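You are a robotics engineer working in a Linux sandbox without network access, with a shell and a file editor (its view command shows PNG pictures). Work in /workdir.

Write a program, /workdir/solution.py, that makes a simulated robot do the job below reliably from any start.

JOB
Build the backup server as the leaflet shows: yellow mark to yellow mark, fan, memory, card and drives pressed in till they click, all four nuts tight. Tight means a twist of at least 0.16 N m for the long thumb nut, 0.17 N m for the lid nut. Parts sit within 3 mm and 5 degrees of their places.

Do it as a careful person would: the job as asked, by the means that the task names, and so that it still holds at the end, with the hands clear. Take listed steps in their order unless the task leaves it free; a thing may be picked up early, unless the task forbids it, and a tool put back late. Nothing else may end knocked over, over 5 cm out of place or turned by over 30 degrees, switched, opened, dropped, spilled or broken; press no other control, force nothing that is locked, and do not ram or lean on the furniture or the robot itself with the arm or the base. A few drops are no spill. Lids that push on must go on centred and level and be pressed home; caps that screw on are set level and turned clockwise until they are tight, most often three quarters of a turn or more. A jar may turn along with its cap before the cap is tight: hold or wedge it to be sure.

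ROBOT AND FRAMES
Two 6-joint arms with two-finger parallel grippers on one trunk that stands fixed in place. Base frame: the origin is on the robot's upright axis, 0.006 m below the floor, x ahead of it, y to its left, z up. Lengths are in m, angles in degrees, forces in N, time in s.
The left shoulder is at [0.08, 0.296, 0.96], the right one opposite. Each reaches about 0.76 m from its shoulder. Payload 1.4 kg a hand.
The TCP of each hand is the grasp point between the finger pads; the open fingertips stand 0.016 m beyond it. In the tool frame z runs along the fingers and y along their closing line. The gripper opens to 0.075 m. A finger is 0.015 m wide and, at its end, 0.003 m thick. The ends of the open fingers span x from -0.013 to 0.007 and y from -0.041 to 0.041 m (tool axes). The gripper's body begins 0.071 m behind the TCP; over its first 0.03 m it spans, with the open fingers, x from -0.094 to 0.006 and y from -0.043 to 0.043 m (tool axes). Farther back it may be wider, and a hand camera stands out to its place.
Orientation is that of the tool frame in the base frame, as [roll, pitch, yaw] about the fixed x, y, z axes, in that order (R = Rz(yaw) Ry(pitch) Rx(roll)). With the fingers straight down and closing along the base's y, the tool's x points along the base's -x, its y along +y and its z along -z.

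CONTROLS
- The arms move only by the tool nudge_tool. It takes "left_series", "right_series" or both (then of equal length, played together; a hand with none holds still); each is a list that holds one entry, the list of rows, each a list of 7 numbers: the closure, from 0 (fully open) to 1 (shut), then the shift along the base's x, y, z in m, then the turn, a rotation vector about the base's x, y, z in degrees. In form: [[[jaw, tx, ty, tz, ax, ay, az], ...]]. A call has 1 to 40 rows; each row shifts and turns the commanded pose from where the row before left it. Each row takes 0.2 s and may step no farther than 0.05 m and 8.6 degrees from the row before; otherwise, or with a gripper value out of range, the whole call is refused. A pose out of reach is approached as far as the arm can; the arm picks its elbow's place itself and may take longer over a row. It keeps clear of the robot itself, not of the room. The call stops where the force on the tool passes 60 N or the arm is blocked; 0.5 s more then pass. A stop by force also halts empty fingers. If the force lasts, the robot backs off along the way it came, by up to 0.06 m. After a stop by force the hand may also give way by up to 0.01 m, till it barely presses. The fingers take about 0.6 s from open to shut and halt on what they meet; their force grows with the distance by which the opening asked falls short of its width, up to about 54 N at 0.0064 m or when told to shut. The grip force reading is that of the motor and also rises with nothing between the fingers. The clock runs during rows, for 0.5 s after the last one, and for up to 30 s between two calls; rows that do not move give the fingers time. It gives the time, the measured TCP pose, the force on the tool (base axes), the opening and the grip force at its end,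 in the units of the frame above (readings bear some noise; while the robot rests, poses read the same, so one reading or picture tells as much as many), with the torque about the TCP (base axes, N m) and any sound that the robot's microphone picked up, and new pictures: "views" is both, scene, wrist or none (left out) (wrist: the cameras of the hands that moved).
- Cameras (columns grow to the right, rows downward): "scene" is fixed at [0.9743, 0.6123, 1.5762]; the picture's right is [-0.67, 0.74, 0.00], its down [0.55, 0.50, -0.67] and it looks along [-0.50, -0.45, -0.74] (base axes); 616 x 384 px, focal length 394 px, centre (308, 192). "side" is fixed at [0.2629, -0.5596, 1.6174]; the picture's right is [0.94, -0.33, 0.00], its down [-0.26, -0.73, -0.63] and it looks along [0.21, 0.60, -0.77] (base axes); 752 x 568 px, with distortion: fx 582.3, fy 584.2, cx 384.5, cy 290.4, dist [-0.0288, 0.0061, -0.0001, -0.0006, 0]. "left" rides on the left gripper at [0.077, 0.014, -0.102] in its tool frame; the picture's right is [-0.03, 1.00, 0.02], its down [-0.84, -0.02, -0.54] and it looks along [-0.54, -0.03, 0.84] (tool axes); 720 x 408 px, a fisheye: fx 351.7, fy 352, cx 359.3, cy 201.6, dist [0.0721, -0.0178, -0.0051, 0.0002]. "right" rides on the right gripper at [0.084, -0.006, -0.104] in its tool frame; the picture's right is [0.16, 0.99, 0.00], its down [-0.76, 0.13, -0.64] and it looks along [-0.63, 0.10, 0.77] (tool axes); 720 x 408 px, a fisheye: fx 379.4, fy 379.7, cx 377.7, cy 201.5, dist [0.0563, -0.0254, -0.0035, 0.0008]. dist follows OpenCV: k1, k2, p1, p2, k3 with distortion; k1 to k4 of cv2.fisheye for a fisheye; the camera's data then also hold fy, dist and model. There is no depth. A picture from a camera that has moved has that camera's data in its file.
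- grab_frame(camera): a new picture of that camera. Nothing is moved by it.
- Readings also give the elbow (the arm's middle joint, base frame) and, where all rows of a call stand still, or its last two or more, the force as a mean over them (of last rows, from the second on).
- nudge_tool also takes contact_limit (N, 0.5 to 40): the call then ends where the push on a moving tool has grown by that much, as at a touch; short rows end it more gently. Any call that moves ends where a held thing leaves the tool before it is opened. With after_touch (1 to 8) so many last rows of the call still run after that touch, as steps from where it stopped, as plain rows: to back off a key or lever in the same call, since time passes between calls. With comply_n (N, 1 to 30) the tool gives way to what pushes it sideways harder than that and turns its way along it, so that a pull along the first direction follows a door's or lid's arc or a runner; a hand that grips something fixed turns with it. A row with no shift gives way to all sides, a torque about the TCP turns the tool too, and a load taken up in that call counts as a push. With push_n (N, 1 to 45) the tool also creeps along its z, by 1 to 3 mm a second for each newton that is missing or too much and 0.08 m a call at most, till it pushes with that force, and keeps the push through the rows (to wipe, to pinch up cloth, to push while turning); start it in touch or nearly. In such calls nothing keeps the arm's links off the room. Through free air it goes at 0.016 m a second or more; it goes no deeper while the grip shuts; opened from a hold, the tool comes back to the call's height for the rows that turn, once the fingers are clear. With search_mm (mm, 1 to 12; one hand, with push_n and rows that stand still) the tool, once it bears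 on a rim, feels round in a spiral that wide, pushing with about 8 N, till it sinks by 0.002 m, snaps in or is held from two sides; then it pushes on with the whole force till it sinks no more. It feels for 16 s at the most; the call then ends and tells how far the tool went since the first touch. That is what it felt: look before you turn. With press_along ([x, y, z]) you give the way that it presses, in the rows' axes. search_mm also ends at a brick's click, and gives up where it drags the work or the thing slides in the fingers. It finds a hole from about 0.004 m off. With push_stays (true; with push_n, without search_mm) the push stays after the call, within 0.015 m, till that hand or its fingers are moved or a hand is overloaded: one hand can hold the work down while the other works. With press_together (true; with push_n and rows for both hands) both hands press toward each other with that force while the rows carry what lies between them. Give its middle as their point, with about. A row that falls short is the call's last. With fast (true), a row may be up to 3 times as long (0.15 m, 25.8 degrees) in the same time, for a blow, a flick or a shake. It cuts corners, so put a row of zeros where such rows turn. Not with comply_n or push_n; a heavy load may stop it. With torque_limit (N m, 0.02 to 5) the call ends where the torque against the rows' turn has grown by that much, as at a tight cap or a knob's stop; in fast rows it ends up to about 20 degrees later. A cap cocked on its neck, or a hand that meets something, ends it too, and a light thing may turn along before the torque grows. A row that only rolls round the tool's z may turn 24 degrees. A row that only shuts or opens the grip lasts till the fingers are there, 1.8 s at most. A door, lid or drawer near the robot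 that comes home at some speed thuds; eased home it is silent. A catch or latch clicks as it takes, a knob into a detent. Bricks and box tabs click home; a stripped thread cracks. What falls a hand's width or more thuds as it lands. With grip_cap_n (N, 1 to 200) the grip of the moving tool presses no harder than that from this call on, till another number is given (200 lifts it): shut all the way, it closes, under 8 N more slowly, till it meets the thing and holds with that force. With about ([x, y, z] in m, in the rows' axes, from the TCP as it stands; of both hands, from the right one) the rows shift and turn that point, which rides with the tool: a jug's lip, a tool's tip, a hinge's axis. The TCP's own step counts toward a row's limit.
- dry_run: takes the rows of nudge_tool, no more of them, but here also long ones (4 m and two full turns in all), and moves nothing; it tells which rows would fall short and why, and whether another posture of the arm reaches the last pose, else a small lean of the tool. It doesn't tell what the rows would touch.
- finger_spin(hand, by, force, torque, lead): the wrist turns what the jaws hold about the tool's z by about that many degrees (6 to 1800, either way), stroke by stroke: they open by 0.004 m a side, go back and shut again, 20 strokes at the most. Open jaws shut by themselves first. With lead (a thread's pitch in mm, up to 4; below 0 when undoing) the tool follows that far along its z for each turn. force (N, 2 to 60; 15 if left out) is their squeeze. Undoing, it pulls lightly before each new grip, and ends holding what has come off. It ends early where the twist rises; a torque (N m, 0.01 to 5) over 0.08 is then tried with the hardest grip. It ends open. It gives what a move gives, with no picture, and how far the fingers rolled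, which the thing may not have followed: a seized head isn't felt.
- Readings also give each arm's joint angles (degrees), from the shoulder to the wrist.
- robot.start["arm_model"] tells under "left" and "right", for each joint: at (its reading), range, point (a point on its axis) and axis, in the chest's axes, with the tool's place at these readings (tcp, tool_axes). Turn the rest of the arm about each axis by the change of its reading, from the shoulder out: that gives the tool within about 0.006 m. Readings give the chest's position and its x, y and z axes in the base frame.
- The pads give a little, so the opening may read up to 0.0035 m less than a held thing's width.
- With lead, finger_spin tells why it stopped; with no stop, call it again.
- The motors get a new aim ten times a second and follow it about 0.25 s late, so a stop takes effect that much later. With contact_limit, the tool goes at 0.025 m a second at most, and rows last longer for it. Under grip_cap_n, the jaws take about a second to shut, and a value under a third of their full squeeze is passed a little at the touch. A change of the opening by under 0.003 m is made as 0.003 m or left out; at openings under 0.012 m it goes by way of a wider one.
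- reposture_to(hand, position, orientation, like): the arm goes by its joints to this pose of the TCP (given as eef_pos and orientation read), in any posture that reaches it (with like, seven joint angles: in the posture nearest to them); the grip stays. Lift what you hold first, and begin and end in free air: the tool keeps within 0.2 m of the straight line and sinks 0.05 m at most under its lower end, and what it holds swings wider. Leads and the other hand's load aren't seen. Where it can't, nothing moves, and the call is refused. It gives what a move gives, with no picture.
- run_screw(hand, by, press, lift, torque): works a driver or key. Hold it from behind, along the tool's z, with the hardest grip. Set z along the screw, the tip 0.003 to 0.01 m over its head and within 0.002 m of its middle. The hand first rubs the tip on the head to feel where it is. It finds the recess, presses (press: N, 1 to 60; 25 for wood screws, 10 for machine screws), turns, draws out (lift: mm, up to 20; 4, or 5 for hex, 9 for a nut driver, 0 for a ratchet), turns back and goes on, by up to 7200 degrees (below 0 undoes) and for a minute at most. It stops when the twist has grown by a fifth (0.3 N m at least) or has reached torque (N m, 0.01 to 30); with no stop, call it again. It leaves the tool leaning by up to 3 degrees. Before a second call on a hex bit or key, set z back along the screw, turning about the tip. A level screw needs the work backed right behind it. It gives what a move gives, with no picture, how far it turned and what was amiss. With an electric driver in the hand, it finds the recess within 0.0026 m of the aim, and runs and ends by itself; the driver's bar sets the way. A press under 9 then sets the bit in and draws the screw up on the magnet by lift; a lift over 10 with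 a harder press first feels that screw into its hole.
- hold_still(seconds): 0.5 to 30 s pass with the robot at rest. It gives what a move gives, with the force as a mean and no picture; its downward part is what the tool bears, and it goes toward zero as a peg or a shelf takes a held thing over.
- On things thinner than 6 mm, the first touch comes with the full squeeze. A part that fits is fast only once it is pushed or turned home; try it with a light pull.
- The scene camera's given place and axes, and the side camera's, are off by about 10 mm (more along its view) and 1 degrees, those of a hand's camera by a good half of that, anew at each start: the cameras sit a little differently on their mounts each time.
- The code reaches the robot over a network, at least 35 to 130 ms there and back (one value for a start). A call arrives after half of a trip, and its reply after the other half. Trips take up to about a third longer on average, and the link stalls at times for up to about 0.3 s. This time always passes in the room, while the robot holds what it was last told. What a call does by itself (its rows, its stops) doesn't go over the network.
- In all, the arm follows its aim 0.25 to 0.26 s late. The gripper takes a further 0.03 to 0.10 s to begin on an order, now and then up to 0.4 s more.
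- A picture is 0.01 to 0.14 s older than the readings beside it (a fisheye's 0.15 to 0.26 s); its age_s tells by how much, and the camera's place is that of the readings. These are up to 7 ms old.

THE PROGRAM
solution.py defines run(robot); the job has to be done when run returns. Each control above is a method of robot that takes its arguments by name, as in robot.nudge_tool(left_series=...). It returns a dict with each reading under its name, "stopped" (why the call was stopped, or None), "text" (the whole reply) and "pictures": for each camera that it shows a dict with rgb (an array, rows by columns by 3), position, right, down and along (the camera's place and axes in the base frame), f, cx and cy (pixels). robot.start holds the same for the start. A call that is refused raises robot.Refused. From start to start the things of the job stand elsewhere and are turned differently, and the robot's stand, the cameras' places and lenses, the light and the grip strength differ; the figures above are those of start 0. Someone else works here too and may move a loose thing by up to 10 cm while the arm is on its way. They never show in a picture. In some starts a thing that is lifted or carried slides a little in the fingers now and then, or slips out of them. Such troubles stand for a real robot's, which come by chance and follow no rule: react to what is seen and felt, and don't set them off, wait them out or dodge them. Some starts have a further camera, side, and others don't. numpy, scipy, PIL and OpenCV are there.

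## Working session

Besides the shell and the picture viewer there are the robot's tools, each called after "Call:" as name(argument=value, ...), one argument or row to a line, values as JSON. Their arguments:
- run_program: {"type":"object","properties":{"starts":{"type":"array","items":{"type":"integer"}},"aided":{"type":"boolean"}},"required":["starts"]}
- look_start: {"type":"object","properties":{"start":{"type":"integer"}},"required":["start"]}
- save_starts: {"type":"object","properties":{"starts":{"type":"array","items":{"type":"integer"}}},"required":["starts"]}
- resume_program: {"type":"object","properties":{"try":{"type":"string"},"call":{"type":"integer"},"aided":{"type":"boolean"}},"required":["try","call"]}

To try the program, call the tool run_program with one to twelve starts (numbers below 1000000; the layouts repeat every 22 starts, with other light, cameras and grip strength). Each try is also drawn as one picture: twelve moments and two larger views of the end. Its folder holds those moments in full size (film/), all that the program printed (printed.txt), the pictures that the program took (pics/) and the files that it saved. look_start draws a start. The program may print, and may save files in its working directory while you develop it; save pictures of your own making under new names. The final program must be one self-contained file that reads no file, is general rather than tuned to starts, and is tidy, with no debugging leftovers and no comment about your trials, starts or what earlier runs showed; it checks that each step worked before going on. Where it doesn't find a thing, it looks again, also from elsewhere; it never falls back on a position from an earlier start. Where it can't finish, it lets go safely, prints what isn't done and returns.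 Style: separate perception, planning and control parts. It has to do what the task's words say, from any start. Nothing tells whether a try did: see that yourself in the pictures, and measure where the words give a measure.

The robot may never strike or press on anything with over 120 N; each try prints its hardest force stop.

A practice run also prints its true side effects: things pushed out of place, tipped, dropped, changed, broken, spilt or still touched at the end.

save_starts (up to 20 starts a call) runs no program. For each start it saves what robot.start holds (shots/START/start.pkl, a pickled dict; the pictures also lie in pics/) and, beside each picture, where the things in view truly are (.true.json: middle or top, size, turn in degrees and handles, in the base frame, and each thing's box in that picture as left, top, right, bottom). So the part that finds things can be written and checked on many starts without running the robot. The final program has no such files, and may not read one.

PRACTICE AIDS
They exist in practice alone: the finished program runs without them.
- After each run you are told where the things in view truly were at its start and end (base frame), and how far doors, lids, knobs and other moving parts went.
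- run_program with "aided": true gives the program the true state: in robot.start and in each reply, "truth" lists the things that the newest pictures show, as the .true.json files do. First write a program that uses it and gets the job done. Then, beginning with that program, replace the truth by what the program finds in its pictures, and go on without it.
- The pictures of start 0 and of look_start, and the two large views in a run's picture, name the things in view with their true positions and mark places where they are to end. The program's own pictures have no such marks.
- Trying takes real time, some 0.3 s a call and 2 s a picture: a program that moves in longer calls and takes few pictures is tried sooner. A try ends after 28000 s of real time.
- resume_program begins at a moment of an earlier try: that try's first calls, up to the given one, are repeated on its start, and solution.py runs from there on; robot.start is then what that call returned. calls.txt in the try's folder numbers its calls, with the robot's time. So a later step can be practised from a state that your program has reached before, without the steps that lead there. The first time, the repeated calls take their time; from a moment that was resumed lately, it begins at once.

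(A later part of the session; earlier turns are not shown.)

```bash
cd /workdir && cat src/e_scene.py
```

```text
# =============================================================================
# Perception: keeping track of the scene
# =============================================================================

TABLE_TOP = Model([box((150, 1100), 900, (-30, 0), TABLE)], spacing=500)
PART_KINDS = (PROCESSOR, SINK, THUMB_NUT, THUMB_NUT, FAN, MEMORY, MEMORY, CARD, DRIVE, DRIVE, LID, LID_NUT, LID_NUT)


class Scene:
    """The arms, the table and the things of the job, kept up to date from readings and pictures."""

    def __init__(self, start):
        self.belief = Belief()
        self.arms = [Arm(self.belief, name, start) for name in ('left', 'right')]
        self.size = Numbers(self.belief, [1.0], [0.045])
        self.table = Node(self.belief, None, shift(z=0.74), doubt((0, 0, 12), 0))
        self.frame = Thing(self.belief, FRAME, self.size)
        self.board = Thing(self.belief, PARTS_BOARD, self.size)
        self.parts = [Thing(self.belief, kind, self.size) for kind in PART_KINDS]
        self.things = [self.frame, self.board] + self.parts
        self.fixtures = []

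    @property
    def scale(self):
        return self.size.values[0]

    def other(self, arm):
        return self.arms[arm is self.arms[0]]

    def bodies(self, without=()):
        """The table and what is known to be on it or in the hands."""
        things = [thing for thing in self.things if thing.found and thing not in without]
        return [thing.body() for thing in things] + self.fixed_bodies() + [Body(TABLE_TOP, self.table.pose, 1.0)]

    def fixed_bodies(self):
        return [body._replace(pose=self.table.pose @ body.pose) for body in self.fixtures]

    def seat_pose(self, seat):
        return self.frame.pose @ shift(*np.array(seat.place) * MM * self.scale)


class Sight:
    """A picture just taken by an arm's camera, to be compared with the scene."""

    def __init__(self, scene, arm, picture):
        self.scene, self.arm, self.view = scene, arm, View(picture)

    def as_seen(self, bodies):
        to_camera = inverse(self.arm.camera.pose)
        return [body._replace(pose=to_camera @ body.pose) for body in bodies]

    @cached_property
    def past_hands(self):
        """The picture, blanked where the hands are in the way."""
        hands = self.as_seen([arm.body() for arm in self.scene.arms])
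        return np.where(self.view.covered(hands)[..., None], np.float32(np.nan), self.view.image)

    def relative(self, node, scaled):
        """A node's pose in the camera's axes, and how its look changes with each unknown."""
        camera, origin = self.arm.camera, node.pose[:3, 3]
        pose = inverse(camera.pose) @ node.pose
        slopes = step_axes(camera.pose).T @ (node.slopes(origin) - camera.slopes(origin))
        if scaled:
            slopes[:3, self.scene.size.slots] = -pose[:3, 3:] / self.scene.scale
        return pose, slopes

    def believe(self, node, fit, error, scaled=True):
        """Takes a fit into the belief; the error is that of the model."""
        scale = self.scene.scale

        def measure():
            pose, slopes = self.relative(node, scaled)
            pose[:3, 3] *= scale / self.scene.scale if scaled else 1
            return step_between(pose, fit.pose), slopes

        information = fit.information @ inverse(np.eye(6) + error @ fit.information)
        self.scene.belief.fuse(measure, information, rounds=3 if norm(measure()[0][:3]) > 4 * MM else 1)

    def fit_fingers(self):
        """Learns how the camera sits on the hand."""
        error = doubt(0.4, 0.15)
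        covariance = self.scene.belief.doubt(self.relative(self.arm.tool, False)[1]) + error
        hand, = self.as_seen([self.arm.body()])
        start = rough_fit(self.view, hand, [], self.view.image, covariance)
        fit = fine_fit(self.view, hand._replace(pose=start), [], hand.pose, covariance)
        if fit.score > 0.65:
            self.believe(self.arm.tool, fit, error, scaled=False)
        return fit

    def fit(self, thing, leeway=None):
        """Looks for a thing near where it is believed to be, or a leeway (its parent's axes) farther."""
        covariance = self.scene.belief.doubt(self.relative(thing, True)[1]) + model_error(thing.kind)
        if leeway is not None:
            axes = step_axes(inverse(self.arm.camera.pose) @ thing.base)
            covariance = covariance + axes @ leeway @ axes.T
        body, *others = self.as_seen([thing.body()] + self.scene.bodies(without=[thing]))
        start = rough_fit(self.view, body, others, self.past_hands, covariance)
        hands = self.as_seen([arm.body() for arm in self.scene.arms])
        return fine_fit(self.view, body._replace(pose=start), others + hands, body.pose, covariance)


def model_error(kind):
    return doubt(0.15, np.degrees(0.2 * MM / kind.model.radius))
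```

```bash
cd /workdir && cat src/h_paths.py src/i_grasps.py src/j_frame.py src/k_rig.py
```

```text
# =============================================================================
# Planning: room for the hands, and ways between poses
# =============================================================================

class Setback(Exception):
    """A step has not worked, or can't be done as things stand."""


FULL_OPENING = 0.075
FINGER_REACH = 16 * MM
NEAR = 0.025
TRUNK = Body(Model([box((-200, 125), 240, (0, 1050), ROOM)], spacing=500), np.eye(4), 1.0)


@lru_cache(maxsize=None)
def hand_spheres(arm, opening):
    """Spheres (x, y, z, radius) that fill the hand at an opening in mm, swollen away from the fingertips."""
    edges = hand_model(arm.side, opening).points / MM
    tips = edges[:, 2] > -8
    rows = [(*point, 0) for point in np.vstack([thinned(edges[tips], 5), thinned(edges[~tips], 12)])]
    filling = ((-5, 3, -5, 3), (-6, 5, -20, 5), (-22, 3, -20, 3), (-5, 9, -36, 8), (-22, 6, -36, 5),
               (-38, 4, -40, 3), (-4, 13, -54, 11), (-20, 13, -56, 9), (-3, 12, -71, 12))
    rows += [(x, a * (y + opening / 2), z, radius) for (x, y, z, radius), a in pairs(filling, SIDES)]
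    rows += [(x, y, -82, 12) for x, y in pairs(np.linspace(-85, -2, 6), np.linspace(-34, 34, 5))]
    rows += [(-44, 0, z, radius) for z, radius in ((-120, 48), (-165, 42), (-200, 42))]
    lens = carry(arm.camera.local, [(a * 0.012, 0, -0.014) for a in SIDES]) / MM
    rows += [(*point, 22) for point in lens] + [(x, 0, -120, 20) for x in (20, 50)]
    rows = np.array(rows) * MM
    rows[:, 3] += 0.04 * np.minimum(FINGER_REACH - rows[:, 2], 0.1)
    return rows


def placed(spheres, poses):
    """The spheres carried to each of the poses."""
    result = np.empty((len(poses),) + spheres.shape, np.float32)
    result[..., :3], result[..., 3] = carry(poses, spheres[:, :3]), spheres[:, 3]
    return result


def skin_spheres(thing, pose=np.eye(4)):
    return np.pad(carry(pose, thing.kind.model.skin * thing.scale), ((0, 0), (0, 1)))


def arm_spheres(arm, angles, opening):
    """Spheres that fill the forearm and the hand with its load, for each row of angles."""
    poses, joints = arm.linkage.forward(angles + arm.linkage.offsets.values)
    shares = np.linspace(0, 1, 6)[:, None]
    forearm = joints[2, 0, :, None] * shares + joints[3, 0, :, None] * (1 - shares)
    spheres = [hand_spheres(arm, round(opening / MM))] + ([skin_spheres(arm.load, arm.load.local)] if arm.load else [])
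    return np.concatenate([placed(np.vstack(spheres), arm.linkage.pose_at(angles)),
                           np.pad(forearm, ((0, 0), (0, 0), (0, 1)), constant_values=0.045)], 1)


def taken_by(arm):
    return arm_spheres(arm, arm.linkage.angles[None], arm.opening)[0]


def gaps(spheres, bodies):
    """For each row of spheres its least gap to the bodies, up to NEAR."""
    flat = spheres.reshape(-1, 4)
    result = np.full(len(flat), NEAR)
    bottoms = flat[:, 2] - flat[:, 3]
    for model, pose, scale in bodies:
        corners = carry(pose, model.corners * scale)
        low, high = corners.min(0) - NEAR, corners.max(0) + NEAR
        near = np.flatnonzero(bottoms < high[2])
        x, y, _, radii = flat[near].T
        near = near[(x + radii > low[0]) & (x - radii < high[0]) & (y + radii > low[1]) & (y - radii < high[1])]
        if len(near):
            radii = flat[near, 3]
            apart = model.distance(carry(inverse(pose), flat[near, :3]) / scale, (NEAR + radii.max()) / scale)
            result[near] = np.minimum(result[near], apart * scale - radii)
    return result.reshape(spheres.shape[:2]).min(1)


def sphere_gaps(rows, others):
    """For each row of spheres its least gap to those of the other arm, up to NEAR; thick parts count as thicker."""
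    def close_to(spheres, group):
        low, high = (group[:, :3] - group[:, 3:]).min(0), (group[:, :3] + group[:, 3:]).max(0)
        return spheres[(np.maximum(low - spheres[:, :3], spheres[:, :3] - high) < spheres[:, 3:] + NEAR).all(1)]

    result, others = np.full(len(rows), NEAR), others * (1, 1, 1, 1.35)
    for index, row in enumerate(rows * (1, 1, 1, 1.35)):
        mine, theirs = close_to(row, others)[:, None], close_to(others, row)
        result[index] = (norm(mine[..., :3] - theirs[:, :3]) - mine[..., 3] - theirs[:, 3]).min(initial=NEAR)
    return result


def hand_gaps(arm, poses, openings, bodies):
    """The least gap between the hand and the bodies at each pose, with its opening."""
    openings = np.broadcast_to(np.round(np.minimum(openings, FULL_OPENING) / MM).astype(int), len(poses))
    result = np.zeros(len(poses))
    for opening in np.unique(openings):
        chosen = np.flatnonzero(openings == opening)
        for batch in np.array_split(chosen, 1 + len(chosen) // 400):
            result[batch] = gaps(placed(hand_spheres(arm, opening), poses[batch]), bodies)
    return result


def strain(arm, poses, reserve=1.0):
    """A cost that grows near the joints' limits; it is infinite where less than the reserve is left."""
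    angles = arm.linkage.angles_for(poses)
    slack = np.minimum(angles - JOINT_LOW, JOINT_HIGH - angles) / (3, 3, 10, 2.5, 4, 4)
    return np.where(slack.min(-1) >= reserve, np.exp(0.5 - 0.5 * np.maximum(slack, 0)).sum(-1), np.inf)


def outward(arm, point):
    """The level direction from the arm's root to a point."""
    return unit((point - arm.linkage.root) * (1, 1, 0))


def polar_pose(arm, inward, radius, height, tilt=0, lean=0, roll=0):
    """A tool pose by its bearing and distance from the arm's root, mirrored for the left arm."""
    mirror = -arm.side
    place = shift(*arm.linkage.root[:2], height) @ turn(Z, mirror * inward) @ shift(radius)
    return place @ turn(Y, -tilt) @ turn(X, mirror * lean) @ turn(Z, mirror * roll) @ turn(Y, 180)


def raised(arm, pose, height):
    """The pose that much higher, tilted or drawn in as little as the arm needs to get there."""
    away = outward(arm, pose[:3, 3])
    choices = sorted(pairs((0, 6, -6, 12, -12, 20, -20, 35), (0, 0.015, 0.04, 0.09)), key=lambda c: abs(c[0]) + 400 * c[1])
    for tilt, pull in choices:
        result = shift(*Z * height - away * pull) @ turned_about(pose, pose[:3, 3], np.cross(away, Z), tilt)
        if np.isfinite(strain(arm, result)):
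            return result
    return pose


def joint_line(arm, start, end, stride):
    """Angles from start (left out) to end, in steps that move the hand by about the stride."""
    steps = steps_through(arm.linkage.forward(np.linspace(start, end, 7))[0])
    count = int(6 * max(norm(steps[:, :3]).max(), 0.2 * norm(steps[:, 3:]).max()) / stride) + 1
    return np.linspace(start, end, count + 1)[1:]


def route(scene, arm, goal, opening):
    """Joint angles to pass through, so that the tool comes to the goal without touching anything."""
    if not np.isfinite(strain(arm, goal, 0)):
        raise Setback(f'the {arm.name} arm cannot reach that far')
    neighbour, opening = taken_by(scene.other(arm)), max(opening, arm.opening)
    bodies = scene.bodies(without=[arm.load]) + [TRUNK]
    heights = 0.03, 0.06, 0.1, 0.15, 0.21
    sides = [[end] + [raised(arm, end, height) for height in heights] for end in (arm.linkage.pose, goal)]
    stops = arm.linkage.angles_for(np.array(sides[0] + sides[1]))
    first, last = 0, len(sides[0])
    stops[first] = arm.linkage.angles
    drawn_in = (stops[first] + stops[last]) / 2
    drawn_in[1:4] = arm.linkage.angles_for(polar_pose(arm, 0, 0.28, 0.98))[1:4]
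    stops = np.vstack([stops, drawn_in])
    places = arm.linkage.pose_at(stops)[:, :3, 3]

    def room(angles):
        spheres = arm_spheres(arm, angles, opening)
        return np.minimum(gaps(spheres, bodies), sphere_gaps(spheres, neighbour))

    at_ends = room(stops[[first, last]])

    @lru_cache(maxsize=None)
    def shortfall(a, b):
        if a == b:
            return 0.0
        angles = joint_line(arm, stops[a], stops[b], 0.018)
        from_ends = norm(arm.linkage.pose_at(angles)[:, None, :3, 3] - places[[first, last]])
        return (np.minimum(0.02, (at_ends + 0.2 * from_ends).min(1) - 2 * MM) - room(angles)).max()

    ways = [(first, a, via, b, last) for a, b in pairs(range(last), range(last, 2 * last)) for via in (a, 2 * last)]
    ways.sort(key=lambda way: norm(np.diff(places[list(way)], axis=0)).sum())
    for allowance in 0, 0.005, 0.011:
        for way in ways:
            if all(shortfall(way[k], way[k + 1]) <= allowance for k in (0, 3, 1, 2)):
                return stops[list(dict.fromkeys(way))]
    raise Setback(f'the {arm.name} arm finds no free way')


def vantages(scene, arm, points, elevations, distances):
    """Tool poses, best first, from which the arm's camera sees the points, and from another side than the other's."""
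    other, middle = scene.other(arm), points.mean(0)
    bearings = turn(Z, np.arange(0, 360, 20))[:, None] @ turn(Y, 90 + np.array(elevations)) @ turn(Z, -90)
    eyes = (shift(*middle) @ bearings.reshape(-1, 1, 4, 4) @ np.array([shift(z=-d) for d in distances])).reshape(-1, 4, 4)
    bodies, seen = scene.bodies(without=[arm.load]), 0.0
    for point in points:
        blockers = [body._replace(pose=shift(*-point) @ body.pose) for body in bodies + [other.body()]]
        seen = seen + np.isinf(cast(blockers, unit(eyes[:, :3, 3] - point))[0]) / len(points)
    alike = eyes[:, :3, 2] @ unit(middle - other.camera.pose[:3, 3])
    costs = 2 * np.square(alike) - 2 * np.log(seen + 0.05) + 15 * norm(eyes[:, :3, 3] - middle)
    tools = eyes[:, None] @ turn(Z, np.arange(0, 360, 30)) @ turn(X, -13) @ inverse(arm.camera.local)
    costs, tools = (costs[:, None] + 0.5 * strain(arm, tools)).ravel(), tools.reshape(-1, 4, 4)
    neighbour = taken_by(other) + (0, 0, -0.015, 0.005)
    order = np.argsort(costs)[:np.isfinite(costs).sum()]
    for batch in np.array_split(order, 1 + len(order) // 40):
        spheres = arm_spheres(arm, arm.linkage.angles_for(tools[batch]), FULL_OPENING)
        for index in np.flatnonzero(gaps(spheres, bodies + [TRUNK]) > 0.02):
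            if sphere_gaps(spheres[index][None], neighbour)[0] > 0.02:
                yield tools[batch[index]]


# =============================================================================
# Planning: grasps
# =============================================================================

# Tool poses in a thing's axes, the widths between the fingers, and how much worse than the best each is.
Grasps = namedtuple('Grasps', 'poses widths costs')
APPROACH = 0.035
PICK_SPREAD, RELEASE_SPREAD = 0.016, 0.007


@lru_cache(maxsize=None)
def grasps_of(arm, kind, scale):
    """All the ways in which the hand can close on a kind of thing."""
    rows = []
    for (middle, width, line, bites, cost), sign, lean in pairs(kind.pinches, SIDES, range(-180, 180, 10)):
        along = turn(line, lean)[:3, :3] @ (-X if line is Z else -Z)
        for rank, bite in enumerate(bites):
            pose = shift(*np.array(middle) * scale * MM + along * (bite * MM - FINGER_REACH))
            pose[:3, :3] = np.array([np.cross(sign * line, along), sign * line, along]).T
            if sign > 0 or not kind.round:
                rows.append((pose, width * scale * MM, cost + 0.5 * rank))
    poses, widths, costs = map(np.array, zip(*rows))
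    body = [Body(kind.model, np.eye(4), scale)]
    free = hand_gaps(arm, poses, widths + 3 * MM, body) > -0.5 * MM
    for back in 0.5 * APPROACH, APPROACH:
        free &= hand_gaps(arm, poses @ shift(z=-back), widths + PICK_SPREAD, body) > 0
    return Grasps(poses[free], widths[free], costs[free])


def holding_costs(arm, poses, openings, bodies, rise, squeeze=0.0):
    """How awkward tool poses (any array of them) are to come to, to close or open at, and to rise from."""
    costs = strain(arm, poses) + 0.3 * strain(arm, poses @ shift(z=-APPROACH), 0.3) + 0.3 * strain(arm, shift(z=rise) @ poses, 0.3)
    openings = np.broadcast_to(openings, costs.shape)
    for back in 0, 0.7 * APPROACH:
        open_ = np.isfinite(costs)
        gap = hand_gaps(arm, poses[open_] @ shift(z=-back), openings[open_], bodies) + squeeze
        costs[open_] += np.where(gap > 0, np.exp(-np.maximum(gap, 0) / (4 * MM)), np.inf)
    return costs


def slant(poses):
    """How far the fingers are from pointing straight down, in degrees."""
    return np.degrees(np.arccos(np.clip(-poses[..., 2, 2], -1, 1)))


def grasps_for(arm, thing):
    return grasps_of(arm, thing.kind, round(thing.scale * 50) / 50)


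def twins_of(thing):
    """The turns that leave a thing as it is; a round one's begin where its y is level."""
    up = thing.pose[2, :3]
    return thing.kind.twins @ turn(Z, heading(up) if thing.kind.round else 0)


def pick_costs(scene, arm, part):
    """For each grasp the cost of taking the part from where it lies, and the tool's pose in the part's axes."""
    grasps, bodies = grasps_for(arm, part), scene.bodies(without=[part])
    costs, poses = np.full(len(grasps.costs), np.inf), grasps.poses.copy()
    for wedge in 0, 8, -8, 16, -16, 24, -24:
        extra = 0.6 * (wedge / 8) ** 2
        if costs.min() > extra + 1.5:
            pads = shift(z=6 * MM)
            trials = twins_of(part)[:, None] @ grasps.poses @ pads @ turn(X, wedge) @ inverse(pads)
            found = holding_costs(arm, part.pose @ trials, grasps.widths + PICK_SPREAD, bodies, 0.02) + extra
            found += np.square(slant(part.pose @ trials) / 60)
            better = found.min(0) < costs
            costs[better], poses[better] = found.min(0)[better], trials[found.argmin(0), range(len(costs))][better]
    return costs + grasps.costs, poses


def seat_costs(scene, arm, part, seat, poses, widths):
    """For each twin of the part and each grasp the cost of putting the part into the seat."""
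    tools = scene.seat_pose(seat) @ part.kind.twins[:, None] @ poses
    bodies = scene.bodies(without=[part])
    costs = holding_costs(arm, tools, widths + RELEASE_SPREAD, bodies, (seat.depth + 10) * MM, 3 * MM)
    return costs + np.square(slant(tools) / 16)


# =============================================================================
# Planning: where the frame has to stand
# =============================================================================

def footprint_gaps(thing, poses, bodies):
    spheres = skin_spheres(thing)
    low, high = spheres.min(0), spheres.max(0)
    rim = (np.minimum(spheres - low, high - spheres)[:, :2].min(1) < MM) & (spheres[:, 2] < 6 * MM)
    return gaps(placed(spheres[rim], poses), bodies)


def building_costs(scene, poses):
    """How awkward the whole build is with the frame at each of these poses."""
    total = np.zeros(len(poses))
    for seat, part in zip(SEATS, scene.parts):
        best = np.full(len(poses), 25.0)
        for arm in scene.arms:
            grasps = grasps_for(arm, part)
            picks = np.minimum(pick_costs(scene, arm, part)[0], 6) if part.found and not part.kind.round else 0 * grasps.costs
            good = (slant(grasps.poses) < 35) & (grasps.costs < 0.4)
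            tools = shift(*np.array(seat.place) * MM * scene.scale) @ part.kind.twins[::3 if part.kind.round else 1, None]
            tools = poses[:, None, None] @ (shift(z=0.02) @ tools @ grasps.poses[good])
            costs = 2 * strain(arm, tools) + np.square(slant(tools) / 16) + picks[good]
            best = np.minimum(best, costs.min((1, 2)))
        total += best
    return total


def frame_way(scene):
    """Poses through which the frame can slide to where the arms reach its seats best."""
    frame = scene.frame
    fixed = [scene.board.body()] + scene.fixed_bodies()

    def moved(xs, ys, turns):
        steps = np.array([(x, y, 0, 0, 0, np.radians(angle)) for x, y, angle in pairs(xs, ys, turns)])
        poses = np.array([stepped(frame.pose, step) for step in steps])
        return poses, footprint_gaps(frame, poses, fixed), norm(steps * (1, 1, 0, 0, 0, 0.15))

    def first_reached(start, poses, costs):
        needed = min(footprint_gaps(frame, start[None], fixed)[0] - MM, 8 * MM)
        for index in np.argsort(costs):
            if footprint_gaps(frame, between(start, poses[index], 12), fixed).min() > needed:
                return poses[index]
        return start

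    poses, room, length = moved(np.arange(-0.04, 0.011, 0.01), np.arange(-0.04, 0.041, 0.01), range(-24, 25, 4))
    freed = first_reached(frame.pose, poses, 0.1 * length - room)
    x, y = frame.pose[:2, 3]
    poses, room, length = moved(np.arange(0.32, 0.57, 0.02) - x, np.arange(-0.16, 0.21, 0.015) - y, range(-42, 43, 6))
    free = (room > 0.01) & (scene.overhang(poses) < 0.02)
    poses, length = poses[free], length[free]
    return [frame.pose, freed, first_reached(freed, poses, building_costs(scene, poses) + 8 * length)]


def post_grasps(scene, way):
    """For each arm the tool's pose, in the frame's axes, in which it can hold a post all along the way."""
    bodies, options = scene.bodies(without=[scene.frame]), []
    for arm in scene.arms:
        grasps = grasps_for(arm, scene.frame)
        poses = grasps.poses.copy()
        poses[:, :2, 3] *= scene.scale / (round(scene.scale * 50) / 50)
        costs = holding_costs(arm, np.array(way)[:, None] @ poses, 0.04, bodies, 0.03).max(0)
        costs += np.square((slant(poses) - 20) / 35)
        options.append([(costs[k], poses[k]) for k in np.argsort(costs)[:40] if np.isfinite(costs[k])])

    def cost(choice):
        (left_cost, left), (right_cost, right) = choice
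        return left_cost + right_cost + 10 * abs((way[0] @ (left + right))[1, 3] / 2 - way[0][1, 3])

    for choice in sorted(pairs(*options), key=cost):
        grasps = {arm: pose for arm, (_, pose) in zip(scene.arms, choice)}
        if norm(step_between(*grasps.values())[:3]) > 0.1:
            left, right = (arm_spheres(arm, arm.linkage.angles_for(way @ pose), 0.04) for arm, pose in grasps.items())
            if min(sphere_gaps(a[None], b)[0] for a, b in zip(left, right)) >= NEAR:
                return grasps
    raise Setback('the posts of the frame are out of reach')


# =============================================================================
# Control: moving the arms and the fingers
# =============================================================================

MOST_ROWS = 40
JOINT_STIFFNESS = np.array([1.4, 1.3, 1.5, 0.4, 0.19, 0.19])  # N m for a degree
FULL_GRIP = 200


class Rig:
    """The robot's controls. Poses given to it are true ones; it allows for sag and for the readings' errors."""

    def __init__(self, robot, scene):
        self.robot, self.scene = robot, scene
        self.closure = {arm: 0.0 for arm in scene.arms}
        self.command = {arm: arm.reading for arm in scene.arms}
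        self.sag = {arm: np.zeros(6) for arm in scene.arms}
        self.clicks = 0

    def play(self, commands, stride=0.04, **options):
        """Takes the commands of one arm or both through poses, in rows no longer than the stride."""
        rows = np.zeros((len(commands), max(len(poses) for poses in commands.values()), 6))
        for own, (arm, poses) in zip(rows, commands.items()):
            own[:len(poses)] = steps_through([self.command[arm], *poses]) * np.repeat([1, 180 / np.pi], 3)
            self.command[arm] = poses[-1]
        widest = 24 if options.get('fast') else min(8.2, 1000 * stride)
        shares = np.maximum(norm(rows[..., :3]) / stride, norm(rows[..., 3:]) / widest).max(0).astype(int) + 1
        rows = np.repeat(rows / shares[:, None], shares, axis=1)
        fell_short = set()
        for batch in np.array_split(rows, 1 + (shares.sum() - 1) // MOST_ROWS, axis=1):
            series = {arm.name + '_series': [np.insert(own, 0, self.closure[arm], axis=1).tolist()]
                      for arm, own in zip(commands, batch)}
            reply = self.robot.nudge_tool(**series, **options)
            for arm in self.scene.arms:
                arm.read(reply)
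            self.clicks += bool(re.search('heard.*(snap|click)', reply['text']))
            fell_short |= {arm for arm in commands if reply['stopped'] or f'{arm.name} hand out of' in reply['text']}
            if reply['stopped']:
                break
        for arm in fell_short:
            self.command[arm], self.sag[arm] = arm.reading, np.zeros(6)
        if reply['stopped']:
            raise Setback(reply['stopped'].split(';')[0])
        return reply

    def wait(self, arms, rows=1, **options):
        return self.play({arm: [self.command[arm]] * rows for arm in arms}, **options)

    def open(self, arm, width=FULL_OPENING):
        self.closure[arm] = max(0.0, 1 - width / FULL_OPENING)
        if abs(arm.opening - width) > MM:
            self.wait([arm], 2)

    def shut(self, arm, force):
        self.closure[arm] = 1.0
        self.wait([arm], 3, grip_cap_n=force)

    def take_as_free(self, arm):
        """Takes the present gap between command and reading as the one at which the tool presses on nothing."""
        self.sag[arm] = arm.linkage.backward(self.command[arm]) - arm.linkage.angles

    def commands_for(self, arm, angles):
        return arm.linkage.forward(np.clip(angles + self.sag[arm], JOINT_LOW, JOINT_HIGH))[0]

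    def swing(self, ways):
        """Takes one arm or both through joint angles in free air, gently at both ends."""
        commands = {}
        for arm, stops in ways.items():
            angles = np.vstack([stops[0]] + [joint_line(arm, a, b, 0.028) for a, b in zip(stops, stops[1:])])
            eased = [angles[:2].mean(0), *angles[1:-1], angles[-2:].mean(0), angles[-1]]
            commands[arm] = self.commands_for(arm, np.array(eased))
        self.play(commands)
        for arm in ways:
            self.take_as_free(arm)

    def travel(self, arm, goal, opening=None):
        """Goes to a pose by a free way; an empty hand can take a new opening as it goes."""
        stops = route(self.scene, arm, goal, opening or 0.0)
        if opening is not None:
            self.closure[arm] = max(0.0, 1 - opening / FULL_OPENING)
        self.swing({arm: stops})

    def lead(self, paths, stride=0.01, force=np.zeros(3), at=np.zeros(3), **options):
        """Takes one tool or both straight through poses. Held up there, a tool would exert the force at that point."""
        commands = {}
        for arm, poses in paths.items():
            angles = arm.linkage.angles_for(np.array([arm.tool.pose, *poses]) @ inverse(arm.tool.local))
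            wound = force @ np.degrees(arm.linkage.twists(at)[:3]) / JOINT_STIFFNESS
            commands[arm] = self.commands_for(arm, angles[1:] + arm.linkage.angles - angles[0] + wound)
        return self.play(commands, stride, **options)

    def settle(self, arm, goal, tolerance=0.5 * MM, tries=6):
        """Goes straight to a pose in free air, and makes up for sag and friction till the readings agree."""
        for _ in range(tries):
            if norm(step_between(arm.tool.pose, goal) * (1, 1, 0.5, 0.06, 0.06, 0.06)) > tolerance:
                self.lead({arm: [goal]})
                self.take_as_free(arm)
```

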